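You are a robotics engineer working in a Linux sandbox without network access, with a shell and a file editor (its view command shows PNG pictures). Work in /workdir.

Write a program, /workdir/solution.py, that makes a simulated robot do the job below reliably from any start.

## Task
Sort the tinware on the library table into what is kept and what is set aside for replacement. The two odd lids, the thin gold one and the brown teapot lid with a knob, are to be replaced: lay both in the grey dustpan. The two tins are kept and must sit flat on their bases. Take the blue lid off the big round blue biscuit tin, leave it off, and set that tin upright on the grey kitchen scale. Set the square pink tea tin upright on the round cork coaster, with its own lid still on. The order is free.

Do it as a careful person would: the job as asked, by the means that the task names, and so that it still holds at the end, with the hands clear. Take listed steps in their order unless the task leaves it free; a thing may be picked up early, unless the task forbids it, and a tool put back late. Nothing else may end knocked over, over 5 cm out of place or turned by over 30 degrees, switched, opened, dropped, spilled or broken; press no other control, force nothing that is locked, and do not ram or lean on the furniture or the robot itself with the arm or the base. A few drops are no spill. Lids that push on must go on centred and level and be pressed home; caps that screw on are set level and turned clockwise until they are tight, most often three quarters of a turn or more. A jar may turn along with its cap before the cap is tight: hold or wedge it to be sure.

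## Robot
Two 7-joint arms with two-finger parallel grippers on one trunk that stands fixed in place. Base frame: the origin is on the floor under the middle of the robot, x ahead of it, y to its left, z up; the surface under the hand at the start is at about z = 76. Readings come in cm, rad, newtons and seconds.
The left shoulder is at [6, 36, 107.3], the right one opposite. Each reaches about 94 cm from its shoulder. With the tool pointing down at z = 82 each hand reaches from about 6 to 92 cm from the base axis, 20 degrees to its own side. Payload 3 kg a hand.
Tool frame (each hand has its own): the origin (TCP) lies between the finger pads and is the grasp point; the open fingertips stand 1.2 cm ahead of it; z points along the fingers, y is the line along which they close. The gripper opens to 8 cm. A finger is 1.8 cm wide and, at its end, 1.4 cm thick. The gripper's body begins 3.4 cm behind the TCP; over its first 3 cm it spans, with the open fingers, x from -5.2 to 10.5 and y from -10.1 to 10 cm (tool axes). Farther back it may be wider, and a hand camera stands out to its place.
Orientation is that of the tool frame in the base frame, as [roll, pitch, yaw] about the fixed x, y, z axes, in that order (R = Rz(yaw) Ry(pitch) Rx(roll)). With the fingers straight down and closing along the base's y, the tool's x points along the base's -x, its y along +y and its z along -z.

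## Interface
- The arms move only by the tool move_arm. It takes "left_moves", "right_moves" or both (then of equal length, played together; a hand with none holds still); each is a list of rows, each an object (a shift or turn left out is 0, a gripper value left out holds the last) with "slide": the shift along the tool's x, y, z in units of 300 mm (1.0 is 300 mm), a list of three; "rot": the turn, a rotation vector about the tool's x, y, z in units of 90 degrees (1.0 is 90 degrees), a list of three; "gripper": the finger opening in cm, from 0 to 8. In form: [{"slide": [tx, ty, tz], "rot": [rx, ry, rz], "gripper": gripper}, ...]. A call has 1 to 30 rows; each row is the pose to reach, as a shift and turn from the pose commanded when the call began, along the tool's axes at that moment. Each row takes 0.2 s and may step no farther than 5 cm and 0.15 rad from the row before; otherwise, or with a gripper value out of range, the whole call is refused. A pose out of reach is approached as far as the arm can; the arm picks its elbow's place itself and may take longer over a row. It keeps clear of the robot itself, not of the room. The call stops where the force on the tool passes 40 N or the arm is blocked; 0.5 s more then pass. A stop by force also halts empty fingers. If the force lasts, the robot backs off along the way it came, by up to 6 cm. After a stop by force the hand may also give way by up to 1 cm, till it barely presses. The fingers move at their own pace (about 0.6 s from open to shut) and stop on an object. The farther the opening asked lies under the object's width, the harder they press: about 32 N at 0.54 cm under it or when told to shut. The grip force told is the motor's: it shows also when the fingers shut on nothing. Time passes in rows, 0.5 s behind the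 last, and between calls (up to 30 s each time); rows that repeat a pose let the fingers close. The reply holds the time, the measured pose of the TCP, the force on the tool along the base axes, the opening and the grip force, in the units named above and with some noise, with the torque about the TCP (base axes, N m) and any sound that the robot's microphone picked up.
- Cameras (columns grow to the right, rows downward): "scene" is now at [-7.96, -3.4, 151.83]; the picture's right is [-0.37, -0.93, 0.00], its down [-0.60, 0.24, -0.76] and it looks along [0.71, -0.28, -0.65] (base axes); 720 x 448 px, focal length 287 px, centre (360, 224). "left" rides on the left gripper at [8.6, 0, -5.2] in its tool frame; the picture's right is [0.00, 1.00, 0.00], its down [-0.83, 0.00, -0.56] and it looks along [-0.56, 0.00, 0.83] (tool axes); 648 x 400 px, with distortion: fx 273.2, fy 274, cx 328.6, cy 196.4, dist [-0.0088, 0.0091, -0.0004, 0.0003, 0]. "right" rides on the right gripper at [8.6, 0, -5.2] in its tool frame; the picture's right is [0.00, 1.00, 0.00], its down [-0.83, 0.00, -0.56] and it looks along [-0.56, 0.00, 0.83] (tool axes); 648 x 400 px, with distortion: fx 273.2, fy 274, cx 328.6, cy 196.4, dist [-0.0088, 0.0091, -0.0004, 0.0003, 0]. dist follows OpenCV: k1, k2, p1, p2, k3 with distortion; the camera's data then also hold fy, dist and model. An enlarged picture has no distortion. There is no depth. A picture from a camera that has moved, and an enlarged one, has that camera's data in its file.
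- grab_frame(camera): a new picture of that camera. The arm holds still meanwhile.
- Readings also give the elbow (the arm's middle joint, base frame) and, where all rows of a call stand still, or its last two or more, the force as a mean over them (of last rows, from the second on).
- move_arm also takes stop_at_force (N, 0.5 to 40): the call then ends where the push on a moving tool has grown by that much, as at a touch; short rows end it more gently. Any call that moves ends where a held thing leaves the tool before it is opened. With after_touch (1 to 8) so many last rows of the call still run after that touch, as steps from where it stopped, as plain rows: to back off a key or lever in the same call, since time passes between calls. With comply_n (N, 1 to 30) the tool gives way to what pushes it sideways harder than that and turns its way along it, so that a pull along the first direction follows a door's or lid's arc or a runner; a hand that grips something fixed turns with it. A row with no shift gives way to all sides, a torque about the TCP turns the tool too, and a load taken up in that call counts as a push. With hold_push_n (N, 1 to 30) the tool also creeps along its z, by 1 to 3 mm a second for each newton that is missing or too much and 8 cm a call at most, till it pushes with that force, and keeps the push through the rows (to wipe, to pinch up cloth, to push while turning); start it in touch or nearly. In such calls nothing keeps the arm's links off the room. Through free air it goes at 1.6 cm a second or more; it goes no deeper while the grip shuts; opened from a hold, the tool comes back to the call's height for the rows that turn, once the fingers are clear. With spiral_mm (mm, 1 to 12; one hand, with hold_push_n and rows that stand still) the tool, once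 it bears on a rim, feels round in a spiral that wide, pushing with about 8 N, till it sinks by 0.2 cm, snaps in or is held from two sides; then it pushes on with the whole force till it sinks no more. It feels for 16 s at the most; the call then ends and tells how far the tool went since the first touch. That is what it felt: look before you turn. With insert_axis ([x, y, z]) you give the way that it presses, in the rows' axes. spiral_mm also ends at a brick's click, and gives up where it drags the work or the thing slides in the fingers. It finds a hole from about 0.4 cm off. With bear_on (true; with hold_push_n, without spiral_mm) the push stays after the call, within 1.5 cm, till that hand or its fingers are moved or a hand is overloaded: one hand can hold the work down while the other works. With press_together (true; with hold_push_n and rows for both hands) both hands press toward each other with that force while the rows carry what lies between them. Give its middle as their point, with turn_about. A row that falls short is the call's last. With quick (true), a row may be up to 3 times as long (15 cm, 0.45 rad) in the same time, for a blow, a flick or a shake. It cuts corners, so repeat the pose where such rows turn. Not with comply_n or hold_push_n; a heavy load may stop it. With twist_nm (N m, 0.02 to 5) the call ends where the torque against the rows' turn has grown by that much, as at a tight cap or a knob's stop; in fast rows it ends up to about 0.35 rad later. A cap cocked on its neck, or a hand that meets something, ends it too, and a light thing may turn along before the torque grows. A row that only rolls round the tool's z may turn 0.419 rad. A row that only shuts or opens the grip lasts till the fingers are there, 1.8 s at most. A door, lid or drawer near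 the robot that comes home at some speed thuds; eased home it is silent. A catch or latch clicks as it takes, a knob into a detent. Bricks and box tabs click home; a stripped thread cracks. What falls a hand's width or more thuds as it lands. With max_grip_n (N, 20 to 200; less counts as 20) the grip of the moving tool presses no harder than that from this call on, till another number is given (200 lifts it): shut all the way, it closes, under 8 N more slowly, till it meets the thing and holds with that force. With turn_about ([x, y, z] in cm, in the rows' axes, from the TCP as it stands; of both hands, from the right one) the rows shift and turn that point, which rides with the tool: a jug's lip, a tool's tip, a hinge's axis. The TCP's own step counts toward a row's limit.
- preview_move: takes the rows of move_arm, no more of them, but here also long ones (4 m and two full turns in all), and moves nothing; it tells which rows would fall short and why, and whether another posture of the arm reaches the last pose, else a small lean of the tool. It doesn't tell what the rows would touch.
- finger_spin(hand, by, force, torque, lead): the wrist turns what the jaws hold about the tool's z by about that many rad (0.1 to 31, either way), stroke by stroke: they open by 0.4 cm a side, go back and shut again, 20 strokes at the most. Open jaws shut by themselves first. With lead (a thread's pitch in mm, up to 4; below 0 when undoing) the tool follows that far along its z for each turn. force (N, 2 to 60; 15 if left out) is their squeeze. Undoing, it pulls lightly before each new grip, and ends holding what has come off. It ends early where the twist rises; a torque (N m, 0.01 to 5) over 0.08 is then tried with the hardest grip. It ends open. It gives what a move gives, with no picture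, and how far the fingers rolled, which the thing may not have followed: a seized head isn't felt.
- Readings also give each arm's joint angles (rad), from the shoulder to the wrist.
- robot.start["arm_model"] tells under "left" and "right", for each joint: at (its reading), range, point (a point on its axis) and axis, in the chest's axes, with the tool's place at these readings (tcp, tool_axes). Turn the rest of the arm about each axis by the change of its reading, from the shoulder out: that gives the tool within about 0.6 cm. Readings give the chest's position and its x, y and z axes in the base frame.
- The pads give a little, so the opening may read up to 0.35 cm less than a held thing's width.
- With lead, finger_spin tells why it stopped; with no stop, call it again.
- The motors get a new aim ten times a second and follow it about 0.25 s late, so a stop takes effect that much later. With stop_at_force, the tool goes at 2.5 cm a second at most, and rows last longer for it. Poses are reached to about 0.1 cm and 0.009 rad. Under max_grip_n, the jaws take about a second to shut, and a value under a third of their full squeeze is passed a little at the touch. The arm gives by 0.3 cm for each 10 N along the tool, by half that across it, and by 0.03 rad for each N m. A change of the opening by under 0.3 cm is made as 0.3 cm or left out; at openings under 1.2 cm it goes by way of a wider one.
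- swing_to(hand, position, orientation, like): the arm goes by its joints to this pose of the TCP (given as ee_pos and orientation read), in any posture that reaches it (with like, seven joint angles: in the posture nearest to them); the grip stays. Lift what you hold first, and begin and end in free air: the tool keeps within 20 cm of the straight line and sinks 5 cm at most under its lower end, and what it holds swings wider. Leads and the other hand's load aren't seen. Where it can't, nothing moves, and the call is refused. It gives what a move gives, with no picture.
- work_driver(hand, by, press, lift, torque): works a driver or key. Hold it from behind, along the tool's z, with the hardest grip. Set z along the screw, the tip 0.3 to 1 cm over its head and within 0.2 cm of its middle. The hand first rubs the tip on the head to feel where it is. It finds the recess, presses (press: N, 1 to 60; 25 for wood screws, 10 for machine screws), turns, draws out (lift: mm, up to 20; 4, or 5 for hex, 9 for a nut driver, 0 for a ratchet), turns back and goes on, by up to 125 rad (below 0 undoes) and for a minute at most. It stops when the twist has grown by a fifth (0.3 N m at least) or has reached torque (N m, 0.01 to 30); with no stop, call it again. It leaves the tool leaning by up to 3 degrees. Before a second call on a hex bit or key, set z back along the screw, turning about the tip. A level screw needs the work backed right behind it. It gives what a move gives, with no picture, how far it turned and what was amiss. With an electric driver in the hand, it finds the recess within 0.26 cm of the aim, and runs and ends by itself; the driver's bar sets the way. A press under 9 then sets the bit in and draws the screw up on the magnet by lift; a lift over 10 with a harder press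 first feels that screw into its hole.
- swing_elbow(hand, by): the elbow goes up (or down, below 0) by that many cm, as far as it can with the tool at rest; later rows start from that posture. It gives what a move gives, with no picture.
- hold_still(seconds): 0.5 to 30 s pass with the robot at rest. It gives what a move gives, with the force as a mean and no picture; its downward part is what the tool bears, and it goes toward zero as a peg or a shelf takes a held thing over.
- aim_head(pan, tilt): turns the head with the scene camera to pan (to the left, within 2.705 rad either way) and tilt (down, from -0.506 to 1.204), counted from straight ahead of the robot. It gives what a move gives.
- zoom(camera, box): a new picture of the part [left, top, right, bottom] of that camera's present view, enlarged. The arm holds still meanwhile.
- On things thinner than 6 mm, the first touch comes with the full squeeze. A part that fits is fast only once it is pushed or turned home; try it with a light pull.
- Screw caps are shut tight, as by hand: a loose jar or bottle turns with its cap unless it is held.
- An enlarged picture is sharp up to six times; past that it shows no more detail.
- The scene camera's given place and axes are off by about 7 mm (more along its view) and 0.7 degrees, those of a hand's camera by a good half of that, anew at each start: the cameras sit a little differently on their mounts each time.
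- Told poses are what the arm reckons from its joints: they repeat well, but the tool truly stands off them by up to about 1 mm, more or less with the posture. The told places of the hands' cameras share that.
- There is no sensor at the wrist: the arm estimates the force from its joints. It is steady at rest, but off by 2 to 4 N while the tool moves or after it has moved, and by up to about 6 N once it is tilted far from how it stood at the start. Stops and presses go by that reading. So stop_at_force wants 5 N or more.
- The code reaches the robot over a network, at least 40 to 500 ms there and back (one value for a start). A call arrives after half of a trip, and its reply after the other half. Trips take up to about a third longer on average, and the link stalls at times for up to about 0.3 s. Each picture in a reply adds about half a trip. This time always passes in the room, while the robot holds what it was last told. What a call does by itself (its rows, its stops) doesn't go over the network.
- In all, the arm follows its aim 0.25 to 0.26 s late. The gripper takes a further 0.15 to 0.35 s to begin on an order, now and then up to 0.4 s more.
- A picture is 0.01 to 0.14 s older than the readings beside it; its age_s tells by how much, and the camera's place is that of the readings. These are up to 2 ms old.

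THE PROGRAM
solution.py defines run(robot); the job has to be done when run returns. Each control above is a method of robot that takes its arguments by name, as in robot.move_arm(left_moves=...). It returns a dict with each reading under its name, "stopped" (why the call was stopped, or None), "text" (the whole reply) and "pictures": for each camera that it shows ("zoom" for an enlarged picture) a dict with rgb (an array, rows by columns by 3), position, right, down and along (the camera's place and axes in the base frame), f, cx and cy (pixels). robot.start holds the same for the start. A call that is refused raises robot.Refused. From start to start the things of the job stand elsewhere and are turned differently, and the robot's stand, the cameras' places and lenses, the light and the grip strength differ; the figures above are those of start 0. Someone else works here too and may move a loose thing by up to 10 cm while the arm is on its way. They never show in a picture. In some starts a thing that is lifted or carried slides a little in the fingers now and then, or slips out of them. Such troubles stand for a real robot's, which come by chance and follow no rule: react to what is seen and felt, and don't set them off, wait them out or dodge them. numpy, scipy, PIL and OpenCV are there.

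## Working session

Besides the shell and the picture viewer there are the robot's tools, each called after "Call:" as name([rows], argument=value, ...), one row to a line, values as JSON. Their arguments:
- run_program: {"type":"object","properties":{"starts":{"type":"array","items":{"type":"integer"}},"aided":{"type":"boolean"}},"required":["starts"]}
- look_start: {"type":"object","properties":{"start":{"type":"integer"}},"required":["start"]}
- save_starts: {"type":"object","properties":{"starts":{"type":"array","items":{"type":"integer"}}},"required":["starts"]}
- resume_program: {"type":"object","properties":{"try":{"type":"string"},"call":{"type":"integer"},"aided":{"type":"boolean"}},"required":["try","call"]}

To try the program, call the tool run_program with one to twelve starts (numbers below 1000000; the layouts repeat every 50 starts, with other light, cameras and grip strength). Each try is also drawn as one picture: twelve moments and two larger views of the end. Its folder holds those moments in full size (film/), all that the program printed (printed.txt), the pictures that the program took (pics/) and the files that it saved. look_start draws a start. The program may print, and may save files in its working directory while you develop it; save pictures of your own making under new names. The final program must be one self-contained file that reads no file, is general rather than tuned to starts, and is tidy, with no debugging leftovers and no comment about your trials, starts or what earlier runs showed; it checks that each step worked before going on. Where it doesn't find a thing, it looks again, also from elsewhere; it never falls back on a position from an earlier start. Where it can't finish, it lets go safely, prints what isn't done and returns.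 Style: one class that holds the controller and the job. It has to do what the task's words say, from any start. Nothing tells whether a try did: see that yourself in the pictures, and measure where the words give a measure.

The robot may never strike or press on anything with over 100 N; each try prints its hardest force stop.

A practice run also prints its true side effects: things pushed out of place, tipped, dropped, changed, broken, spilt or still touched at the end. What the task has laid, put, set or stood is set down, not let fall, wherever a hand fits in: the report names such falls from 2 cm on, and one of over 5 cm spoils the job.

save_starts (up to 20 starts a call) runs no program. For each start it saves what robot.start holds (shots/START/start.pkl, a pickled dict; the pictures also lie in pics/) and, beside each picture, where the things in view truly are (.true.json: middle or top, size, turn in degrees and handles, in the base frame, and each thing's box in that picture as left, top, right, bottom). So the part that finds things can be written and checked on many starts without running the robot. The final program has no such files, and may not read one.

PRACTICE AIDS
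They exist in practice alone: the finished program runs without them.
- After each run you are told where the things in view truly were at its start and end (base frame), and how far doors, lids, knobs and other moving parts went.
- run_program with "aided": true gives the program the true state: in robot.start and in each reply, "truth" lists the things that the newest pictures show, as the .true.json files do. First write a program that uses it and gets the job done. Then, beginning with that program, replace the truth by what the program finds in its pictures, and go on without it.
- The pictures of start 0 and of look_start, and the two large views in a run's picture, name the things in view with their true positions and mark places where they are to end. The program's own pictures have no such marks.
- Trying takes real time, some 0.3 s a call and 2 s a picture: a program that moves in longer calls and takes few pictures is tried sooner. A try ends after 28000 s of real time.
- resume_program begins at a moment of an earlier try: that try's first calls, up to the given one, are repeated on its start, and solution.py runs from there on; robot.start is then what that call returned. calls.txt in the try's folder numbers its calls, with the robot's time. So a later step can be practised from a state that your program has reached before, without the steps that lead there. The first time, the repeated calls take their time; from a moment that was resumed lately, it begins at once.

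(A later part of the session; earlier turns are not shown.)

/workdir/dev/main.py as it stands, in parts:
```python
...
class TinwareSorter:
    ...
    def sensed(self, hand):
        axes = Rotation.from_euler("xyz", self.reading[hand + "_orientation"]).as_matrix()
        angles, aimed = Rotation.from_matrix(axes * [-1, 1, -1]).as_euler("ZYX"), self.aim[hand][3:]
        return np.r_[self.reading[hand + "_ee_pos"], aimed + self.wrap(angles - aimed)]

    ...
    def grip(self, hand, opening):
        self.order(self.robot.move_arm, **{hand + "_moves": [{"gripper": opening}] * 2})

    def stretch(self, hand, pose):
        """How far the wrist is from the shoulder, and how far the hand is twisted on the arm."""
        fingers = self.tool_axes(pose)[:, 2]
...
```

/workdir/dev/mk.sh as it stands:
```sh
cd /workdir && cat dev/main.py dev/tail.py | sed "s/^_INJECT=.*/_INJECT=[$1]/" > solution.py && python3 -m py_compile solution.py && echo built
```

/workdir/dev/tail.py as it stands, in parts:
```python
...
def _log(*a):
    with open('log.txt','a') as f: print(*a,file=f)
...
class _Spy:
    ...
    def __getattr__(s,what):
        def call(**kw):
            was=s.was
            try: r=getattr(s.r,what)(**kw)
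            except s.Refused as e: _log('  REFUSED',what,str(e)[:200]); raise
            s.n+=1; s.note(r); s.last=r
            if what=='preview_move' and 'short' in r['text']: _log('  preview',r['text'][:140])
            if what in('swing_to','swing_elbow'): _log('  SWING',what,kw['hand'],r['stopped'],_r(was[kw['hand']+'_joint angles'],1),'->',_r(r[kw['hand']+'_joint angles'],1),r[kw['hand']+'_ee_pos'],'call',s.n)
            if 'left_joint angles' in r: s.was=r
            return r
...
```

```bash
cd /workdir && grep -h -B4 -A2 "passed its limit" runs/028_*/log.txt | cut -c1-260; grep -n "STOP" runs/028_start156/log.txt runs/028_start153/log.txt | cut -c1-100,380-500; grep -n -B3 -A6 "moved teapot lid .56.4" runs/028_start155/log.txt | cut -c1-250
```

```text
runs/028_start156/log.txt:83:  STOP left {'sink': 3.0} at [38.01, 62.25, 109.45, 0.3, 0.01, -0.01] t 2.44, - call 248 survey
runs/028_start153/log.txt:33:  STOP right {'pace': 0.4, 'guard': 7} at [48.65, -21.66, 79.74, 1.05, 
runs/028_start153/log.txt:39:  STOP right {'pace': 0.4, 'guard': 7} at [48.8, -21.83, 79.91, -0.0, 0
runs/028_start153/log.txt:93:  STOP right {'pace': 1} at [48.38, -21.47, 84.81, 1.84, 0.0, -0.01] to2.41, -0.574 call 262 held teapot lid
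runs/028_start153/log.txt:102:  STOP right {'pace': 0.4, 'guard': 7} at [47.54, -21.68, 79.79, 1.83,
24-survey t=195 call 80 tea tin 0.87, biscuit tin 0.84, blue lid 0.91, dustpan 0.81, scale 0.78, gold lid 0.77, teapot lid 0.63, coaster 0.90, teapot lid 0.55, teapot lid 0.55 
25-plan gold lid {'hand': 'left', 'tilt': 0.0, 'offset': [0.0, 4.35, 1.4], 'goal': [31.39, -24.39, 76.35], 'start': -0.52, 'end': -2.36, 'entry': 0.0, 'exit': 0.0, 'cost': 32.37, 'cramped': 1.4}
26-plan teapot lid {'hand': 'right', 'tilt': -0.4, 'offset': [0.0, 0.0, 3.8], 'goal': [41.38, -24.83, 76.35], 'start': -1.31, 'end': 1.57, 'entry': 0.0, 'exit': 0.0, 'cost': 9.0, 'cramped': 0.0}
27:  !! moved teapot lid [56.4, -15.2, 75.8, -0.35, 8.0] [60.3, -13.9, 76.0, -0.52, 1.0] call 86 approach teapot lid
28-  !! moved teapot lid [60.3, -13.9, 76.0, -0.52, 1.0] [63.4, -13.0, 76.0, -0.52, 0.0] call 87 approach teapot lid
29-  approach False ([-6.98, -2.65, 0.15],) shows 0.41 0.08 call 87
30-  FIND teapot lid LEAN 7s [0.0, 0.0] right True 0.45 ([0.15, -0.16, 0.0],) call 97 survey
31-survey t=244 call 97 tea tin 0.87, biscuit tin 0.84, blue lid 0.91, dustpan 0.83, scale 0.78, gold lid 0.87, teapot lid 0.67, coaster 0.90, teapot lid 0.45, teapot lid 0.45 
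32-plan gold lid {'hand': 'right', 'tilt': 0.0, 'offset': [0.0, -4.35, 1.4], 'goal': [41.39, -24.83, 76.35], 'start': 1.31, 'end': 0.0, 'entry': 0.0, 'exit': 0.0, 'cost': 13.32, 'cramped': 0.0}
33-  touch 0.04
```

```bash
cd /workdir && grep -H "SWING" runs/028_*/log.txt | grep -v " None " | cut -c1-330; echo; grep -H "SWING" runs/028_start15[36]/log.txt | cut -c14-200; grep -n -i "stop" runs/028_start156/calls.txt runs/028_start153/calls.txt | head
```

```text
t153/log.txt:  SWING swing_elbow right None [-1.0, -0.5, 0.3, 2.4, 0.1, 1.1, -0.5] -> [-1.0, -0.5, 0.3, 2.4, 0.1, 1.1, -0.5] [37.86, -61.97, 110.01] call 92
t153/log.txt:  SWING swing_to right None [-1.0, -0.5, 0.3, 2.4, 0.1, 1.1, -0.5] -> [-0.3, -0.5, -0.4, 2.4, -0.2, 1.2, -0.2] [37.99, -61.96, 109.99] call 93
t153/log.txt:  SWING swing_elbow right None [-0.9, -0.4, 0.2, 2.4, 0.1, 1.1, -0.5] -> [-0.9, -0.4, 0.2, 2.4, 0.1, 1.1, -0.5] [38.01, -62.05, 109.96] call 273
t153/log.txt:  SWING swing_to right None [-0.9, -0.4, 0.2, 2.4, 0.1, 1.1, -0.5] -> [-0.3, -0.5, -0.4, 2.4, -0.2, 1.1, -0.2] [38.02, -62.01, 110.0] call 274
t153/log.txt:  SWING swing_elbow left None [1.8, 0.5, -2.5, 2.4, 0.3, 1.2, -0.7] -> [1.9, 0.5, -2.6, 2.4, 0.3, 1.2, -0.6] [38.01, 61.97, 109.92] call 295
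t153/log.txt:  SWING swing_to left None [1.9, 0.5, -2.6, 2.4, 0.3, 1.2, -0.6] -> [-0.3, -0.5, -0.3, 2.4, -0.1, 1.1, -0.3] [38.02, 62.0, 109.95] call 296
t153/log.txt:  SWING swing_elbow right None [-1.4, -0.6, 0.6, 2.4, 0.3, 1.2, -0.7] -> [-1.0, -0.5, 0.3, 2.4, 0.1, 1.1, -0.5] [37.85, -61.92, 110.0] call 396
t153/log.txt:  SWING swing_to right None [-1.0, -0.5, 0.3, 2.4, 0.1, 1.1, -0.5] -> [-0.3, -0.5, -0.4, 2.4, -0.2, 1.2, -0.2] [37.98, -62.02, 110.01] call 397
```

```bash
cd /workdir && cat runs/028_start156/printed.txt; sed -n 52,84p runs/028_start156/log.txt | cut -c1-170; sed -n 86,95p runs/028_start153/log.txt | cut -c1-200; sed -n 255,264p runs/028_start153/calls.txt
```

```text
The tinware is sorted.
  touch 0.11
  flat w 2.02 31.3
  lay_flat done call 163
  FIND blue lid LEAN 12s [0.0, 0.0] left True 0.94 ([0.02, -0.0, 0.0],) call 173 survey
survey t=386 call 173 tea tin 0.86, biscuit tin 0.91, blue lid 0.92, dustpan 0.85, scale 0.81, gold lid 0.91, teapot lid 0.94, coaster 0.69, blue lid 0.94, blue lid 0.94 
plan blue lid {'hand': 'left', 'tilt': 0.0, 'offset': [0.0, 0.0, 3.2], 'goal': [43.0, 44.0, 76.0], 'start': 0.52, 'end': 0.52, 'entry': 0.0, 'exit': 0.0, 'cost': 0.65, 'c
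  touch -0.10
  approach True ([0.07, -0.01, 0.0],) shows 0.93 0.91 0.82 call 184
  in_hand True w 1.98 f 30.8 [0.0, 0.0, 3.2]   call 186
  touch -0.02
survey t=429 call 194 tea tin 0.86, biscuit tin 0.91, blue lid 0.93, dustpan 0.85, scale 0.81, gold lid 0.91, teapot lid 0.94, coaster 0.68 
plan biscuit tin {'hand': 'left', 'tilt': 0.0, 'offset': [0.0, 9.47, 6.2], 'goal': [80.04, 9.46, 77.8], 'start': 0.26, 'end': 0.26, 'entry': 0.0, 'exit': 0.0, 'cost': 0.5
  approach True ([-0.01, -0.01, 0.0],) shows 0.90 0.86 0.77 call 203
  in_hand True w 0.29 f 31.5 [-0.2, 9.47, 6.0] ([-0.21, -0.14, 0.6], 'tilt', 1.0) shows 0.72 call 206
  route 19 top 5.8
  in_hand True w 0.29 f 31.0 [-0.2, 9.47, 5.9] ([-0.17, -0.15, 0.66], 'tilt', 1.0) shows 0.73 call 208
  in_hand True w 0.29 f 31.0 [-0.2, 9.47, 6.0] ([-0.19, -0.1, 0.66], 'tilt', 1.0) shows 0.73 call 210
  INJECT drop at [55.96, 25.45, 87.79, 0.26, 0.0, 0.0] call 213
  in_hand False w 0.0 f 23.8 [-0.2, 9.47, 6.0] ([0.2, -0.35, 5.96], 'tilt', 6.0)  call 213
survey t=470 call 218 tea tin 0.87, biscuit tin 0.74, blue lid 0.92, dustpan 0.85, scale 0.61, gold lid 0.91, teapot lid 0.94, coaster 0.68 
plan biscuit tin {'hand': 'left', 'tilt': 0.0, 'offset': [0.0, -9.47, 6.2], 'goal': [80.05, 9.46, 77.8], 'start': -1.05, 'end': -1.05, 'entry': 0.0, 'exit': 0.0, 'cost': 
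  approach True ([0.35, 0.21, 1.32], 'tilt', 6.0) shows 0.90 0.84 0.72 call 227
  in_hand True w 0.29 f 31.0 [-0.2, -9.47, 7.4] ([0.31, -0.22, -0.31], 'tilt', 4.0) shows 0.70 call 230
  route 13 top 5.8
  in_hand True w 0.29 f 31.4 [-0.2, -9.47, 7.4] ([0.24, -0.21, -0.29], 'tilt', 4.0) shows 0.70 call 232
  in_hand True w 0.29 f 30.8 [-0.2, -9.47, 7.4] ([0.32, -0.2, -0.33], 'tilt', 4.0) shows 0.69 call 234
  in_hand True w 0.29 f 31.3 [-0.2, -9.47, 7.4] ([0.29, -0.2, -0.21], 'tilt', 4.0) shows 0.69 call 236
  in_hand True w 0.29 f 31.4 [-0.1, -9.47, 7.4] ([0.24, -0.11, -0.28], 'tilt', 4.0) shows 0.67 call 238
  in_hand True w 0.29 f 31.8 [-0.2, -9.47, 7.4] ([0.3, -0.23, -0.25], 'tilt', 4.0) shows 0.66 call 240
  in_hand True w 0.29 f 31.2 [-0.2, -9.47, 7.4] ([0.31, -0.21, -0.29], 'tilt', 4.0) shows 0.64 call 242
  touch -0.86
  STOP left {'sink': 3.0} at [38.01, 62.25, 109.45, 0.3, 0.01, -0.01] to [38.0, 62.0, 110.0, 0.3, 0.0, 0.0] time: 523.2 left_ee_pos: [38.01, 62.25, 109.45] left_orientati
survey t=528 call 252 tea tin 0.86, biscuit tin 0.87, blue lid 0.93, dustpan 0.85, scale 0.46, gold lid 0.91, teapot lid 0.94, coaster 0.68 
survey t=568 call 248 tea tin 0.90, biscuit tin 0.69, blue lid 0.92, dustpan 0.67, scale 0.47, gold lid 0.01, teapot lid 0.69, coaster 0.60, gold lid 0.00, gold lid 0.63 
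plan gold lid {'hand': 'right', 'tilt': 0.0, 'offset': [0.0, -4.35, 1.4], 'goal': [44.28, -40.71, 76.35], 'start': 2.09, 'end': -0.52, 'entry': 0.0, 'exit': 0.0, 'cost': 182.79, 'cramped': 8.21}
plan tea tin {'hand': 'right', 'tilt': 0.0, 'offset': [0.0, 0.0, 8.7], 'goal': [59.52, -2.31, 76.6], 'start': 0.1, 'end': 0.26, 'entry': -1.0, 'exit': -1.0, 'cost': 760.28, 'cramped': 7.6}
plan teapot lid {'hand': 'right', 'tilt': 0.0, 'offset': [0.0, 0.0, 3.6], 'goal': [42.86, -37.67, 76.35], 'start': 1.83, 'end': 1.83, 'entry': 0.0, 'exit': 0.0, 'cost': 7.02, 'cramped': 0.2}
  approach True ([-0.15, 0.29, -0.8],) shows 0.62 0.52 0.39 call 259
  in_hand False w 4.44 f 0.1 [0.0, 0.0, 3.6]   call 260
  in_hand False w 4.44 f 0.1 [0.0, 0.0, 3.6]   call 260
  STOP right {'pace': 1} at [48.38, -21.47, 84.81, 1.84, 0.0, -0.01] to [48.45, -21.5, 84.12, 1.83, -0.0, -0.0] time: 591.6 left_ee_pos: [38.02, 61.96, 109.94] left_orientation: [3.14, 0.004, -2.843] 
  FIND gold lid scene True 0.24 ([14.93, 23.4, 2.74],) call 265 survey
  SWING swing_elbow right None [-0.9, -0.4, 0.2, 2.4, 0.1, 1.1, -0.5] -> [-0.9, -0.4, 0.2, 2.4, 0.1, 1.1, -0.5] [38.01, -62.05, 109.96] call 273
255 582.1 s move_arm
256 582.2 s grab_frame
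257 583.5 s move_arm
258 587.2 s move_arm
259 587.3 s grab_frame
260 589.0 s move_arm
261 590.0 s move_arm
262 591.6 s move_arm
263 597.2 s move_arm
264 597.2 s zoom
```

```bash
cd /workdir && python3 - <<'E'
s=open('dev/main.py').read()
a='''[{"gripper": opening}] * 2})
'''
b='''[{"gripper": opening}] * 2})
        if self.reading["stopped"]:
            self.aim[hand] = self.sensed(hand)
'''
assert s.count(a)==1; open('dev/main.py','w').write(s.replace(a,b))
t=open('dev/tail.py').read()
t=t.replace("            if what=='preview_move' and","            if 'limit' in (r.get('stopped') or ''): _log('  HARD',what,r['stopped'][:120],'call',s.n,s.tag)\n            if what=='preview_move' and")
open('dev/tail.py','w').write(t)
E
sh dev/mk.sh
```

```text
built
```

Call:
run_program(starts=[200,201,203,205,206,208,211,212,213,215,218,219], aided=true)

```text
start 200: the program ran to its end; ended at 329 s after 167 calls; force stops 0; side effects: none; picture: runs/029_start200/film.png
truly, at the start (base frame, cm): wax tin lid middle [45.2, 19.0, 85.2], turned -90.0 degrees; dustpan top [34.3, -40.7, 76.5], turned 92.0 degrees; teapot lid middle [56.7, -12.4, 78.0], turned 160.0 degrees; biscuit tin middle [52.0, 20.0, 80.2], turned -90.0 degrees; kitchen scale pan top [84.8, 9.0, 77.8], turned -90.0 degrees; tea tin middle [37.2, -18.1, 81.6], turned 97.0 degrees; coaster middle [53.8, 0.7, 76.3], turned 81.0 degrees; lid middle [52.0, 20.0, 84.8], turned -90.0 degrees; lid middle [37.2, -18.1, 86.7], turned 97.0 degrees; mug middle [64.0, -26.0, 80.7], turned -70.0 degrees; kettle lid middle [87.4, -25.6, 97.5], turned to -0.0 degrees (shut 0.0, open 82.0); kettle switch middle [76.7, -28.1, 79.8], turned to 0.0 degrees (shut 0.0, open 14.0); mug middle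 [69.0, -40.0, 80.7], turned -120.0 degrees; teaspoon middle [54.0, -37.0, 76.7], turned -85.0 degrees; milk jug middle [80.0, -11.0, 81.0], turned 90.0 degrees; kettle middle [86.6, -28.3, 87.4], turned -105.0 degrees
truly, at the end (base frame, cm): wax tin lid middle [27.4, -37.5, 76.8], turned -121.0 degrees; dustpan top [34.3, -40.7, 76.5], turned 92.0 degrees; teapot lid middle [39.1, -39.9, 78.4], turned 161.0 degrees; biscuit tin middle [85.1, 9.5, 82.0], turned -94.0 degrees; tea tin middle [53.8, 0.7, 82.2], turned 105.0 degrees; coaster middle [53.8, 0.7, 76.3], turned 81.0 degrees; lid middle [46.0, 43.9, 77.7], turned -90.0 degrees; dustpan middle [34.4, -44.5, 79.2], turned 92.0 degrees; water jug middle [63.0, -79.0, 86.5], turned 70.0 degrees; book middle [61.0, -58.0, 77.5], turned -179.0 degrees; book middle [62.0, 66.0, 77.5], turned 38.0 degrees; teaspoon middle [54.0, -37.0, 76.7], turned -85.0 degrees
truly, parts that move: kettle lid turns from 0 (shut) to 82 (open) degrees: -0 at the start, -0 to -0 on the way, -0 at the end; kettle switch turns from 0 (shut) to 14 (open) degrees: 0 at the start, 0 to 0 on the way, 0 at the end; kitchen scale tare button slides from 0 (shut) to 2 (open) mm: -0 at the start, -0 to -0 on the way, -0 at the end; middle table drawer slides from 0 (shut) to 281 (open) mm: 0 at the start, 0 to 0 on the way, 0 at the end; left table drawer slides from 0 (shut) to 281 (open) mm: 0 at the start, 0 to 0 on the way, 0 at the end; right table drawer slides from 0 (shut) to 281 (open) mm: 0 at the start, 0 to 0 on the way, 0 at the end
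The tinware is sorted.

start 201: the program ran to its end; ended at 449 s after 225 calls; force stops 0; side effects: dustpan was pushed out of place; picture: runs/029_start201/film.png
truly, at the start (base frame, cm): wax tin lid middle [50.2, 19.0, 85.2], turned -90.0 degrees; dustpan top [39.8, -36.6, 76.5], turned 96.0 degrees; teapot lid middle [64.6, -11.6, 78.0], turned -113.0 degrees; biscuit tin middle [57.0, 20.0, 80.2], turned -90.0 degrees; kitchen scale pan top [89.8, 9.0, 77.8], turned -90.0 degrees; tea tin middle [34.2, 12.1, 81.6], turned 64.0 degrees; coaster middle [59.8, 2.0, 76.3], turned -77.0 degrees; lid middle [57.0, 20.0, 84.8], turned -90.0 degrees; mug middle [69.0, -26.0, 80.7], turned -70.0 degrees; mug middle [74.0, -40.0, 80.7], turned -120.0 degrees; teaspoon middle [59.0, -37.0, 76.7], turned -85.0 degrees; kettle lid middle [92.4, -25.6, 97.5], turned to -0.0 degrees (shut 0.0, open 82.0); kettle switch middle [81.7, -28.1, 79.8], turned to 0.0 degrees (shut 0.0, open 14.0); lid middle [34.2, 12.1, 86.7], turned 64.0 degrees; kettle middle [91.6, -28.3, 87.4], turned -105.0 degrees; milk jug middle [85.0, -11.0, 81.0], turned 90.0 degrees
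truly, at the end (base frame, cm): wax tin lid middle [34.0, -43.8, 76.8], turned -100.0 degrees; dustpan top [39.0, -45.1, 76.5], turned 85.0 degrees; teapot lid middle [44.0, -44.9, 78.4], turned 165.0 degrees; biscuit tin middle [90.2, 9.4, 82.0], turned -94.0 degrees; tea tin middle [59.9, 1.8, 82.2], turned 60.0 degrees; coaster middle [59.8, 2.0, 76.3], turned -77.0 degrees; dustpan middle [38.6, -48.9, 79.2], turned 85.0 degrees; lid middle [50.7, 44.1, 77.7], turned -90.0 degrees; water jug middle [68.0, -79.0, 86.5], turned 70.0 degrees; book middle [66.0, -58.0, 77.5], turned -179.0 degrees; book middle [67.0, 66.0, 77.5], turned 38.0 degrees
truly, parts that move: kettle lid turns from 0 (shut) to 82 (open) degrees: -0 at the start, -0 to -0 on the way, -0 at the end; kettle switch turns from 0 (shut) to 14 (open) degrees: 0 at the start, 0 to 0 on the way, 0 at the end; middle table drawer slides from 0 (shut) to 281 (open) mm: 0 at the start, 0 to 0 on the way, 0 at the end; kitchen scale tare button slides from 0 (shut) to 2 (open) mm: -0 at the start, -0 to -0 on the way, -0 at the end; left table drawer slides from 0 (shut) to 281 (open) mm: 0 at the start, 0 to 0 on the way, 0 at the end; right table drawer slides from 0 (shut) to 281 (open) mm: 0 at the start, 0 to 0 on the way, 0 at the end
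The tinware is sorted.

start 203: the program ran to its end; ended at 350 s after 167 calls; force stops 0; side effects: none; picture: runs/029_start203/film.png
truly, at the start (base frame, cm): wax tin lid middle [45.2, 14.0, 85.2], turned -90.0 degrees; dustpan top [38.0, -36.9, 76.5], turned -91.0 degrees; teapot lid middle [56.5, -14.2, 78.0], turned -4.0 degrees; biscuit tin middle [52.0, 15.0, 80.2], turned -90.0 degrees; kitchen scale pan top [84.8, 4.0, 77.8], turned -90.0 degrees; tea tin middle [34.9, -4.9, 81.6], turned 6.0 degrees; coaster middle [59.8, -2.2, 76.3], turned 85.0 degrees; lid middle [52.0, 15.0, 84.8], turned -90.0 degrees; mug middle [64.0, -31.0, 80.7], turned -70.0 degrees; teaspoon middle [54.0, -42.0, 76.7], turned -85.0 degrees; kettle lid middle [87.4, -30.6, 97.5], turned to -0.0 degrees (shut 0.0, open 82.0); mug middle [69.0, -45.0, 80.7], turned -120.0 degrees; dustpan middle [38.1, -33.1, 79.2], turned -91.0 degrees; kettle switch middle [76.7, -33.1, 79.8], turned to 0.0 degrees (shut 0.0, open 14.0); lid middle [34.9, -4.9, 86.7], turned 6.0 degrees; milk jug middle [80.0, -16.0, 81.0], turned 90.0 degrees
truly, at the end (base frame, cm): wax tin lid middle [43.2, -37.3, 76.8], turned -90.0 degrees; dustpan top [38.0, -36.9, 76.5], turned -91.0 degrees; teapot lid middle [33.3, -37.2, 78.4], turned 0.0 degrees; biscuit tin middle [85.0, 4.8, 82.0], turned -87.0 degrees; tea tin middle [59.4, -2.2, 82.2], turned 14.0 degrees; coaster middle [59.8, -2.2, 76.3], turned 85.0 degrees; book middle [61.0, -63.0, 77.5], turned -179.0 degrees; book middle [62.0, 61.0, 77.5], turned 38.0 degrees; teaspoon middle [54.0, -42.0, 76.7], turned -85.0 degrees; dustpan middle [38.1, -33.1, 79.2], turned -91.0 degrees; water jug middle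 [63.0, -84.0, 86.5], turned 70.0 degrees; lid middle [57.2, 38.0, 77.7], turned -90.0 degrees; right table drawer middle [41.1, -58.3, 65.3], slid to 0.0 (shut 0.0, open 28.1)
truly, parts that move: kettle lid turns from 0 (shut) to 82 (open) degrees: -0 at the start, -0 to -0 on the way, -0 at the end; kettle switch turns from 0 (shut) to 14 (open) degrees: 0 at the start, 0 to 0 on the way, 0 at the end; right table drawer slides from 0 (shut) to 281 (open) mm: 0 at the start, 0 to 0 on the way, 0 at the end; kitchen scale tare button slides from 0 (shut) to 2 (open) mm: -0 at the start, -0 to -0 on the way, -0 at the end; middle table drawer slides from 0 (shut) to 281 (open) mm: 0 at the start, 0 to 0 on the way, 0 at the end; left table drawer slides from 0 (shut) to 281 (open) mm: 0 at the start, 0 to 0 on the way, 0 at the end
The tinware is sorted.

start 205: the program ran to its end; ended at 324 s after 168 calls; force stops 0; side effects: none; picture: runs/029_start205/film.png
truly, at the start (base frame, cm): wax tin lid middle [45.2, 19.0, 85.2], turned -90.0 degrees; dustpan top [36.5, -24.1, 76.5], turned -93.0 degrees; teapot lid middle [60.7, -12.0, 78.0], turned 19.0 degrees; biscuit tin middle [52.0, 20.0, 80.2], turned -90.0 degrees; kitchen scale pan top [84.8, 9.0, 77.8], turned -90.0 degrees; tea tin middle [32.9, 14.3, 81.6], turned 27.0 degrees; coaster middle [60.6, -0.1, 76.3], turned 93.0 degrees; lid middle [52.0, 20.0, 84.8], turned -90.0 degrees; mug middle [64.0, -26.0, 80.7], turned -70.0 degrees; lid middle [32.9, 14.3, 86.7], turned 27.0 degrees; dustpan middle [36.6, -20.3, 79.2], turned -93.0 degrees; milk jug middle [80.0, -11.0, 81.0], turned 90.0 degrees; kettle switch middle [76.7, -28.1, 79.8], turned to 0.0 degrees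 (shut 0.0, open 14.0); teaspoon middle [54.0, -37.0, 76.7], turned -85.0 degrees; mug middle [69.0, -40.0, 80.7], turned -120.0 degrees; kitchen scale tare button middle [74.4, 3.5, 77.9], slid to -0.0 (shut 0.0, open 0.2)
truly, at the end (base frame, cm): wax tin lid middle [31.4, -24.3, 76.8], turned -106.0 degrees; dustpan top [36.5, -24.1, 76.5], turned -93.0 degrees; teapot lid middle [41.4, -24.7, 78.4], turned 64.0 degrees; biscuit tin middle [85.1, 9.7, 82.0], turned -66.0 degrees; kitchen scale pan top [84.8, 9.0, 77.8], turned -90.0 degrees; tea tin middle [60.2, -0.2, 82.2], turned 30.0 degrees; coaster middle [60.6, -0.1, 76.3], turned 93.0 degrees; lid middle [46.2, 43.9, 77.7], turned -90.0 degrees; water jug middle [63.0, -79.0, 86.5], turned 70.0 degrees; book middle [61.0, -58.0, 77.5], turned -179.0 degrees; book middle [62.0, 66.0, 77.5], turned 38.0 degrees; teaspoon middle [54.0, -37.0, 76.7], turned -85.0 degrees
truly, parts that move: kettle switch turns from 0 (shut) to 14 (open) degrees: 0 at the start, 0 to 0 on the way, 0 at the end; kitchen scale tare button slides from 0 (shut) to 2 (open) mm: -0 at the start, -0 to -0 on the way, -0 at the end; middle table drawer slides from 0 (shut) to 281 (open) mm: 0 at the start, 0 to 0 on the way, 0 at the end; right table drawer slides from 0 (shut) to 281 (open) mm: 0 at the start, 0 to 0 on the way, 0 at the end; left table drawer slides from 0 (shut) to 281 (open) mm: 0 at the start, 0 to 0 on the way, 0 at the end; kettle lid turns from 0 (shut) to 82 (open) degrees: -0 at the start, -0 to -0 on the way, -0 at the end
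The tinware is sorted.

start 206: the program ran to its end; ended at 301 s after 160 calls; force stops 0; side effects: none; picture: runs/029_start206/film.png
truly, at the start (base frame, cm): wax tin lid middle [40.2, 19.0, 85.2], turned -90.0 degrees; dustpan top [32.0, -27.0, 76.5], turned -90.0 degrees; teapot lid middle [53.0, -12.0, 78.0], turned -90.0 degrees; biscuit tin middle [47.0, 20.0, 80.2], turned -90.0 degrees; kitchen scale pan top [79.8, 9.0, 77.8], turned -90.0 degrees; tea tin middle [33.8, 1.9, 81.6], turned 67.0 degrees; coaster middle [48.2, 1.8, 76.3], turned 71.0 degrees; kettle lid middle [82.4, -25.6, 97.5], turned to -0.0 degrees (shut 0.0, open 82.0); lid middle [47.0, 20.0, 84.8], turned -90.0 degrees; mug middle [59.0, -26.0, 80.7], turned -70.0 degrees; kettle switch middle [71.7, -28.1, 79.8], turned to 0.0 degrees (shut 0.0, open 14.0); kettle middle [81.7, -28.3, 87.4], turned -105.0 degrees; milk jug middle [75.0, -11.0, 81.0], turned 90.0 degrees; mug middle [64.0, -40.0, 80.7], turned -120.0 degrees; lid middle [33.8, 1.9, 86.7], turned 67.0 degrees; kettle base middle [82.5, -25.3, 77.1], turned -105.0 degrees
truly, at the end (base frame, cm): wax tin lid middle [36.9, -27.4, 76.8], turned -125.0 degrees; dustpan top [32.0, -27.0, 76.5], turned -90.0 degrees; teapot lid middle [26.9, -27.4, 78.4], turned -90.0 degrees; biscuit tin middle [80.1, 9.6, 82.0], turned -88.0 degrees; tea tin middle [48.2, 1.7, 82.2], turned 60.0 degrees; coaster middle [48.2, 1.8, 76.3], turned 71.0 degrees; water jug middle [58.0, -79.0, 86.5], turned 70.0 degrees; book middle [56.0, -58.0, 77.5], turned -179.0 degrees; lid middle [41.0, 44.0, 77.7], turned -90.0 degrees; book middle [57.0, 66.0, 77.5], turned 38.0 degrees; teaspoon middle [49.0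, -37.0, 76.7], turned -85.0 degrees
truly, parts that move: kettle lid turns from 0 (shut) to 82 (open) degrees: -0 at the start, -0 to -0 on the way, -0 at the end; kettle switch turns from 0 (shut) to 14 (open) degrees: 0 at the start, 0 to 0 on the way, 0 at the end; kitchen scale tare button slides from 0 (shut) to 2 (open) mm: -0 at the start, -0 to -0 on the way, -0 at the end; middle table drawer slides from 0 (shut) to 281 (open) mm: 0 at the start, 0 to 0 on the way, 0 at the end; right table drawer slides from 0 (shut) to 281 (open) mm: 0 at the start, 0 to 0 on the way, 0 at the end; left table drawer slides from 0 (shut) to 281 (open) mm: 0 at the start, 0 to 0 on the way, 0 at the end; desk lamp switch slides from 0 (shut) to 2 (open) mm: -0 at the start, -0 to -0 on the way, -0 at the end
The tinware is sorted.

start 208: the program ran to its end; ended at 342 s after 172 calls; force stops 0; side effects: none; picture: runs/029_start208/film.png
truly, at the start (base frame, cm): wax tin lid middle [50.2, 19.0, 85.2], turned -90.0 degrees; dustpan top [42.0, -27.0, 76.5], turned -90.0 degrees; teapot lid middle [68.1, -12.3, 78.0], turned 96.0 degrees; biscuit tin middle [57.0, 20.0, 80.2], turned -90.0 degrees; kitchen scale pan top [89.8, 9.0, 77.8], turned -90.0 degrees; tea tin middle [33.1, 1.9, 81.6], turned -174.0 degrees; coaster middle [65.0, 1.8, 76.3], turned 2.0 degrees; lid middle [57.0, 20.0, 84.8], turned -90.0 degrees; lid middle [33.1, 1.9, 86.7], turned -174.0 degrees; mug middle [69.0, -26.0, 80.7], turned -70.0 degrees; dustpan middle [42.0, -23.2, 79.2], turned -90.0 degrees; teaspoon middle [59.0, -37.0, 76.7], turned -85.0 degrees; kettle lid middle [92.4, -25.6, 97.5], turned to -0.0 degrees (shut 0.0, open 82.0); mug middle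 [74.0, -40.0, 80.7], turned -120.0 degrees; kettle switch middle [81.7, -28.1, 79.8], turned to 0.0 degrees (shut 0.0, open 14.0)
truly, at the end (base frame, cm): wax tin lid middle [47.0, -27.3, 76.8], turned -90.0 degrees; dustpan top [42.0, -27.0, 76.5], turned -90.0 degrees; teapot lid middle [35.5, -30.1, 78.4], turned -170.0 degrees; biscuit tin middle [89.7, 9.4, 82.0], turned -94.0 degrees; tea tin middle [64.9, 1.8, 82.2], turned -165.0 degrees; coaster middle [65.0, 1.8, 76.3], turned 2.0 degrees; lid middle [51.0, 44.1, 77.7], turned -91.0 degrees; water jug middle [68.0, -79.0, 86.5], turned 70.0 degrees; book middle [66.0, -58.0, 77.5], turned -179.0 degrees; book middle [67.0, 66.0, 77.5], turned 38.0 degrees
truly, parts that move: kettle lid turns from 0 (shut) to 82 (open) degrees: -0 at the start, -0 to -0 on the way, -0 at the end; kettle switch turns from 0 (shut) to 14 (open) degrees: 0 at the start, 0 to 0 on the way, 0 at the end; middle table drawer slides from 0 (shut) to 281 (open) mm: 0 at the start, 0 to 0 on the way, 0 at the end; kitchen scale tare button slides from 0 (shut) to 2 (open) mm: -0 at the start, -0 to -0 on the way, -0 at the end; right table drawer slides from 0 (shut) to 281 (open) mm: 0 at the start, 0 to 0 on the way, 0 at the end; left table drawer slides from 0 (shut) to 281 (open) mm: 0 at the start, 0 to 0 on the way, 0 at the end
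The tinware is sorted.

start 211: the program ran to its end; ended at 382 s after 168 calls; force stops 0; side effects: none; picture: runs/029_start211/film.png
truly, at the start (base frame, cm): wax tin lid middle [45.2, 14.0, 85.2], turned -90.0 degrees; dustpan top [36.1, -31.7, 76.5], turned 95.0 degrees; teapot lid middle [58.0, -17.0, 78.0], turned -90.0 degrees; biscuit tin middle [52.0, 15.0, 80.2], turned -90.0 degrees; kitchen scale pan top [84.8, 4.0, 77.8], turned -90.0 degrees; tea tin middle [33.3, -2.1, 81.6], turned -138.0 degrees; coaster middle [59.6, -2.9, 76.3], turned 93.0 degrees; mug middle [64.0, -31.0, 80.7], turned -70.0 degrees; lid middle [52.0, 15.0, 84.8], turned -90.0 degrees; dustpan middle [36.4, -35.5, 79.2], turned 95.0 degrees; lid middle [33.3, -2.1, 86.7], turned -138.0 degrees; kettle switch middle [76.7, -33.1, 79.8], turned to 0.0 degrees (shut 0.0, open 14.0); teaspoon middle [54.0, -42.0, 76.7], turned -85.0 degrees; milk jug middle [80.0, -16.0, 81.0], turned 90.0 degrees; mug middle [69.0, -45.0, 80.7], turned -120.0 degrees; kitchen scale tare button middle [74.4, -1.5, 77.9], slid to -0.0 (shut 0.0, open 0.2)
truly, at the end (base frame, cm): wax tin lid middle [31.1, -31.7, 76.8], turned -104.0 degrees; dustpan top [36.1, -31.7, 76.5], turned 95.0 degrees; teapot lid middle [40.9, -30.6, 78.4], turned -90.0 degrees; biscuit tin middle [85.1, 4.2, 82.0], turned -85.0 degrees; tea tin middle [59.8, -3.0, 82.2], turned -135.0 degrees; coaster middle [59.6, -2.9, 76.3], turned 93.0 degrees; book middle [61.0, -63.0, 77.5], turned -179.0 degrees; lid middle [45.9, 39.1, 77.7], turned -90.0 degrees; book middle [62.0, 61.0, 77.5], turned 38.0 degrees; teaspoon middle [54.0, -42.0, 76.7], turned -85.0 degrees; water jug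 middle [63.0, -84.0, 86.5], turned 70.0 degrees; dustpan middle [36.4, -35.5, 79.2], turned 95.0 degrees; right table drawer middle [41.1, -58.3, 65.3], slid to 0.0 (shut 0.0, open 28.1)
truly, parts that move: kettle switch turns from 0 (shut) to 14 (open) degrees: 0 at the start, 0 to 0 on the way, 0 at the end; kitchen scale tare button slides from 0 (shut) to 2 (open) mm: -0 at the start, -0 to -0 on the way, -0 at the end; right table drawer slides from 0 (shut) to 281 (open) mm: 0 at the start, 0 to 0 on the way, 0 at the end; middle table drawer slides from 0 (shut) to 281 (open) mm: 0 at the start, 0 to 0 on the way, 0 at the end; left table drawer slides from 0 (shut) to 281 (open) mm: 0 at the start, 0 to 0 on the way, 0 at the end; kettle lid turns from 0 (shut) to 82 (open) degrees: -0 at the start, -0 to -0 on the way, -0 at the end
The tinware is sorted.

start 212: the program ran to its end; ended at 329 s after 164 calls; force stops 0; side effects: none; picture: runs/029_start212/film.png
truly, at the start (base frame, cm): wax tin lid middle [50.2, 29.0, 85.2], turned -90.0 degrees; dustpan top [39.2, -31.2, 76.5], turned 95.0 degrees; teapot lid middle [67.4, -0.9, 78.0], turned -175.0 degrees; biscuit tin middle [57.0, 30.0, 80.2], turned -90.0 degrees; kitchen scale pan top [89.8, 19.0, 77.8], turned -90.0 degrees; tea tin middle [48.7, -2.5, 81.6], turned 171.0 degrees; coaster middle [63.1, 12.6, 76.3], turned 83.0 degrees; lid middle [57.0, 30.0, 84.8], turned -90.0 degrees; kettle lid middle [92.4, -15.6, 97.5], turned to -0.0 degrees (shut 0.0, open 82.0); lid middle [48.7, -2.5, 86.7], turned 171.0 degrees; mug middle [69.0, -16.0, 80.7], turned -70.0 degrees; mug middle [74.0, -30.0, 80.7], turned -120.0 degrees; kettle switch middle [81.7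, -18.1, 79.8], turned to 0.0 degrees (shut 0.0, open 14.0); teaspoon middle [59.0, -27.0, 76.7], turned -85.0 degrees; kettle middle [91.6, -18.3, 87.4], turned -105.0 degrees; milk jug middle [85.0, -1.0, 81.0], turned 90.0 degrees
truly, at the end (base frame, cm): wax tin lid middle [34.2, -31.3, 76.8], turned -119.0 degrees; dustpan top [39.2, -31.2, 76.5], turned 95.0 degrees; teapot lid middle [44.0, -30.2, 78.4], turned -146.0 degrees; biscuit tin middle [90.3, 19.5, 82.0], turned -94.0 degrees; tea tin middle [63.4, 12.6, 82.2], turned 165.0 degrees; coaster middle [63.1, 12.6, 76.3], turned 83.0 degrees; lid middle [50.9, 54.0, 77.7], turned -90.0 degrees; water jug middle [68.0, -69.0, 86.5], turned 70.0 degrees
truly, parts that move: kettle lid turns from 0 (shut) to 82 (open) degrees: -0 at the start, -0 to -0 on the way, -0 at the end; kettle switch turns from 0 (shut) to 14 (open) degrees: 0 at the start, 0 to 0 on the way, 0 at the end; middle table drawer slides from 0 (shut) to 281 (open) mm: 0 at the start, 0 to 0 on the way, 0 at the end; kitchen scale tare button slides from 0 (shut) to 2 (open) mm: -0 at the start, -0 to -0 on the way, -0 at the end; left table drawer slides from 0 (shut) to 281 (open) mm: 0 at the start, 0 to 0 on the way, 0 at the end; right table drawer slides from 0 (shut) to 281 (open) mm: 0 at the start, 0 to 0 on the way, 0 at the end
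The tinware is sorted.

start 213: the program ran to its end; ended at 310 s after 162 calls; force stops 0; side effects: none; picture: runs/029_start213/film.png
truly, at the start (base frame, cm): wax tin lid middle [50.2, 19.0, 85.2], turned -90.0 degrees; dustpan top [39.2, -35.4, 76.5], turned 89.0 degrees; teapot lid middle [67.3, -11.4, 78.0], turned -94.0 degrees; biscuit tin middle [57.0, 20.0, 80.2], turned -90.0 degrees; kitchen scale pan top [89.8, 9.0, 77.8], turned -90.0 degrees; tea tin middle [52.3, 2.7, 81.6], turned 0.0 degrees; coaster middle [69.7, 1.7, 76.3], turned 0.0 degrees; lid middle [57.0, 20.0, 84.8], turned -90.0 degrees; lid middle [52.3, 2.7, 86.7], turned 0.0 degrees; mug middle [69.0, -26.0, 80.7], turned -70.0 degrees; dustpan middle [39.1, -39.2, 79.2], turned 89.0 degrees; kettle lid middle [92.4, -25.6, 97.5], turned to -0.0 degrees (shut 0.0, open 82.0); kitchen scale tare button middle [79.4, 3.5, 77.9], slid to -0.0 (shut 0.0, open 0.2); teaspoon middle [59.0, -37.0, 76.7], turned -85.0 degrees
truly, at the end (base frame, cm): wax tin lid middle [34.2, -34.8, 76.8], turned -89.0 degrees; dustpan top [39.2, -35.4, 76.5], turned 89.0 degrees; teapot lid middle [44.1, -34.9, 78.4], turned -49.0 degrees; biscuit tin middle [90.1, 9.6, 82.0], turned -94.0 degrees; tea tin middle [69.6, 1.8, 82.2], turned 0.0 degrees; coaster middle [69.7, 1.7, 76.3], turned 0.0 degrees; lid middle [51.1, 44.0, 77.7], turned -90.0 degrees; dustpan middle [39.1, -39.2, 79.2], turned 89.0 degrees; water jug middle [68.0, -79.0, 86.5], turned 70.0 degrees; book middle [66.0, -58.0, 77.5], turned -179.0 degrees; book middle [67.0, 66.0, 77.5], turned 38.0 degrees
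truly, parts that move: kettle lid turns from 0 (shut) to 82 (open) degrees: -0 at the start, -0 to -0 on the way, -0 at the end; kitchen scale tare button slides from 0 (shut) to 2 (open) mm: -0 at the start, -0 to -0 on the way, -0 at the end; middle table drawer slides from 0 (shut) to 281 (open) mm: 0 at the start, 0 to 0 on the way, 0 at the end; left table drawer slides from 0 (shut) to 281 (open) mm: 0 at the start, 0 to 0 on the way, 0 at the end; right table drawer slides from 0 (shut) to 281 (open) mm: 0 at the start, 0 to 0 on the way, 0 at the end; kettle switch turns from 0 (shut) to 14 (open) degrees: 0 at the start, 0 to 0 on the way, 0 at the end
The tinware is sorted.

start 215: the program ran to its end; ended at 370 s after 186 calls; force stops 0; side effects: none; picture: runs/029_start215/film.png
truly, at the start (base frame, cm): wax tin lid middle [50.2, 19.0, 85.2], turned -90.0 degrees; dustpan top [38.1, -31.1, 76.5], turned 91.0 degrees; teapot lid middle [54.9, -5.5, 78.0], turned -65.0 degrees; biscuit tin middle [57.0, 20.0, 80.2], turned -90.0 degrees; kitchen scale pan top [89.8, 9.0, 77.8], turned -90.0 degrees; tea tin middle [38.9, -10.0, 81.6], turned 68.0 degrees; coaster middle [69.1, 1.6, 76.3], turned -159.0 degrees; lid middle [57.0, 20.0, 84.8], turned -90.0 degrees; mug middle [69.0, -26.0, 80.7], turned -70.0 degrees; lid middle [38.9, -10.0, 86.7], turned 68.0 degrees; kettle lid middle [92.4, -25.6, 97.5], turned to -0.0 degrees (shut 0.0, open 82.0); kettle switch middle [81.7, -28.1, 79.8], turned to 0.0 degrees (shut 0.0, open 14.0); teaspoon middle [59.0, -37.0, 76.7], turned -85.0 degrees; mug middle [74.0, -40.0, 80.7], turned -120.0 degrees; milk jug middle [85.0, -11.0, 81.0], turned 90.0 degrees; dustpan middle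 [38.2, -34.9, 79.2], turned 91.0 degrees
truly, at the end (base frame, cm): wax tin lid middle [33.0, -30.7, 76.8], turned -120.0 degrees; dustpan top [38.1, -31.1, 76.5], turned 91.0 degrees; teapot lid middle [43.1, -30.4, 78.4], turned -65.0 degrees; biscuit tin middle [90.0, 9.4, 82.0], turned -90.0 degrees; tea tin middle [69.0, 1.7, 82.2], turned 60.0 degrees; coaster middle [69.1, 1.6, 76.3], turned -159.0 degrees; lid middle [51.0, 43.9, 77.7], turned -89.0 degrees; water jug middle [68.0, -79.0, 86.5], turned 70.0 degrees; book middle [66.0, -58.0, 77.5], turned -179.0 degrees; book middle [67.0, 66.0, 77.5], turned 38.0 degrees
truly, parts that move: kettle lid turns from 0 (shut) to 82 (open) degrees: -0 at the start, -0 to -0 on the way, -0 at the end; kettle switch turns from 0 (shut) to 14 (open) degrees: 0 at the start, 0 to 0 on the way, 0 at the end; middle table drawer slides from 0 (shut) to 281 (open) mm: 0 at the start, 0 to 0 on the way, 0 at the end; kitchen scale tare button slides from 0 (shut) to 2 (open) mm: -0 at the start, -0 to -0 on the way, -0 at the end; left table drawer slides from 0 (shut) to 281 (open) mm: 0 at the start, 0 to 0 on the way, 0 at the end; right table drawer slides from 0 (shut) to 281 (open) mm: 0 at the start, 0 to 0 on the way, 0 at the end
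The tinware is sorted.

start 218: the program ran to its end; ended at 310 s after 168 calls; force stops 0; side effects: none; picture: runs/029_start218/film.png
truly, at the start (base frame, cm): wax tin lid middle [45.2, 19.0, 85.2], turned -90.0 degrees; dustpan top [34.2, -30.3, 76.5], turned 86.0 degrees; teapot lid middle [64.0, -12.2, 78.0], turned -114.0 degrees; biscuit tin middle [52.0, 20.0, 80.2], turned -90.0 degrees; kitchen scale pan top [84.8, 9.0, 77.8], turned -90.0 degrees; tea tin middle [34.5, 11.0, 81.6], turned -101.0 degrees; coaster middle [51.5, -9.4, 76.3], turned -1.0 degrees; lid middle [52.0, 20.0, 84.8], turned -90.0 degrees; kettle lid middle [87.4, -25.6, 97.5], turned to -0.0 degrees (shut 0.0, open 82.0); mug middle [64.0, -26.0, 80.7], turned -70.0 degrees; lid middle [34.5, 11.0, 86.7], turned -101.0 degrees; kettle switch middle [76.7, -28.1, 79.8], turned to 0.0 degrees (shut 0.0, open 14.0); milk jug middle [80.0, -11.0, 81.0], turned 90.0 degrees; mug middle [69.0, -40.0, 80.7], turned -120.0 degrees; kettle middle [86.7, -28.3, 87.4], turned -105.0 degrees; teaspoon middle [54.0, -37.0, 76.7], turned -85.0 degrees
truly, at the end (base frame, cm): wax tin lid middle [28.8, -29.3, 76.8], turned -134.0 degrees; dustpan top [34.2, -30.3, 76.5], turned 86.0 degrees; teapot lid middle [38.9, -30.0, 78.4], turned -109.0 degrees; biscuit tin middle [85.1, 9.2, 82.0], turned -69.0 degrees; tea tin middle [51.4, -9.7, 82.2], turned -120.0 degrees; coaster middle [51.5, -9.4, 76.3], turned -1.0 degrees; lid middle [45.7, 44.0, 77.7], turned -89.0 degrees; water jug middle [63.0, -79.0, 86.5], turned 70.0 degrees; book middle [61.0, -58.0, 77.5], turned -179.0 degrees; book middle [62.0, 66.0, 77.5], turned 38.0 degrees; teaspoon middle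 [54.0, -37.0, 76.7], turned -85.0 degrees
truly, parts that move: kettle lid turns from 0 (shut) to 82 (open) degrees: -0 at the start, -0 to -0 on the way, -0 at the end; kettle switch turns from 0 (shut) to 14 (open) degrees: 0 at the start, 0 to 0 on the way, 0 at the end; kitchen scale tare button slides from 0 (shut) to 2 (open) mm: -0 at the start, -0 to -0 on the way, -0 at the end; middle table drawer slides from 0 (shut) to 281 (open) mm: 0 at the start, 0 to 0 on the way, 0 at the end; left table drawer slides from 0 (shut) to 281 (open) mm: 0 at the start, 0 to 0 on the way, 0 at the end; right table drawer slides from 0 (shut) to 281 (open) mm: 0 at the start, 0 to 0 on the way, 0 at the end
The tinware is sorted.

start 219: the program ran to its end; ended at 397 s after 166 calls; force stops 0; side effects: none; picture: runs/029_start219/film.png
truly, at the start (base frame, cm): wax tin lid middle [45.2, 19.0, 85.2], turned -90.0 degrees; dustpan top [35.0, -32.9, 76.5], turned 88.0 degrees; teapot lid middle [55.3, -12.1, 78.0], turned 14.0 degrees; biscuit tin middle [52.0, 20.0, 80.2], turned -90.0 degrees; kitchen scale pan top [84.8, 9.0, 77.8], turned -90.0 degrees; tea tin middle [35.1, 3.9, 81.6], turned 119.0 degrees; coaster middle [59.4, 1.4, 76.3], turned 79.0 degrees; lid middle [52.0, 20.0, 84.8], turned -90.0 degrees; mug middle [64.0, -26.0, 80.7], turned -70.0 degrees; kettle lid middle [87.4, -25.6, 97.5], turned to -0.0 degrees (shut 0.0, open 82.0); mug middle [69.0, -40.0, 80.7], turned -120.0 degrees; kettle switch middle [76.7, -28.1, 79.8], turned to 0.0 degrees (shut 0.0, open 14.0); teaspoon middle [54.0, -37.0, 76.7], turned -85.0 degrees; lid middle [35.1, 3.9, 86.7], turned 119.0 degrees; milk jug middle [80.0, -11.0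, 81.0], turned 90.0 degrees; kettle middle [86.6, -28.3, 87.4], turned -105.0 degrees
truly, at the end (base frame, cm): wax tin lid middle [30.3, -32.4, 76.8], turned -140.0 degrees; dustpan top [35.0, -32.9, 76.5], turned 88.0 degrees; teapot lid middle [41.8, -29.6, 78.4], turned 11.0 degrees; biscuit tin middle [85.3, 9.8, 82.0], turned -94.0 degrees; tea tin middle [59.5, 1.5, 82.2], turned 120.0 degrees; coaster middle [59.4, 1.4, 76.3], turned 79.0 degrees; lid middle [46.2, 43.9, 77.7], turned -90.0 degrees; water jug middle [63.0, -79.0, 86.5], turned 70.0 degrees; book middle [61.0, -58.0, 77.5], turned -179.0 degrees; book middle [62.0, 66.0, 77.5], turned 38.0 degrees; teaspoon middle [54.0, -37.0, 76.7], turned -85.0 degrees; dustpan middle [34.9, -36.7, 79.2], turned 88.0 degrees
truly, parts that move: kettle lid turns from 0 (shut) to 82 (open) degrees: -0 at the start, -0 to -0 on the way, -0 at the end; kettle switch turns from 0 (shut) to 14 (open) degrees: 0 at the start, 0 to 0 on the way, 0 at the end; kitchen scale tare button slides from 0 (shut) to 2 (open) mm: -0 at the start, -0 to -0 on the way, -0 at the end; middle table drawer slides from 0 (shut) to 281 (open) mm: 0 at the start, 0 to 0 on the way, 0 at the end; left table drawer slides from 0 (shut) to 281 (open) mm: 0 at the start, 0 to 0 on the way, 0 at the end; right table drawer slides from 0 (shut) to 281 (open) mm: 0 at the start, 0 to 0 on the way, 0 at the end
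The tinware is sorted.
```

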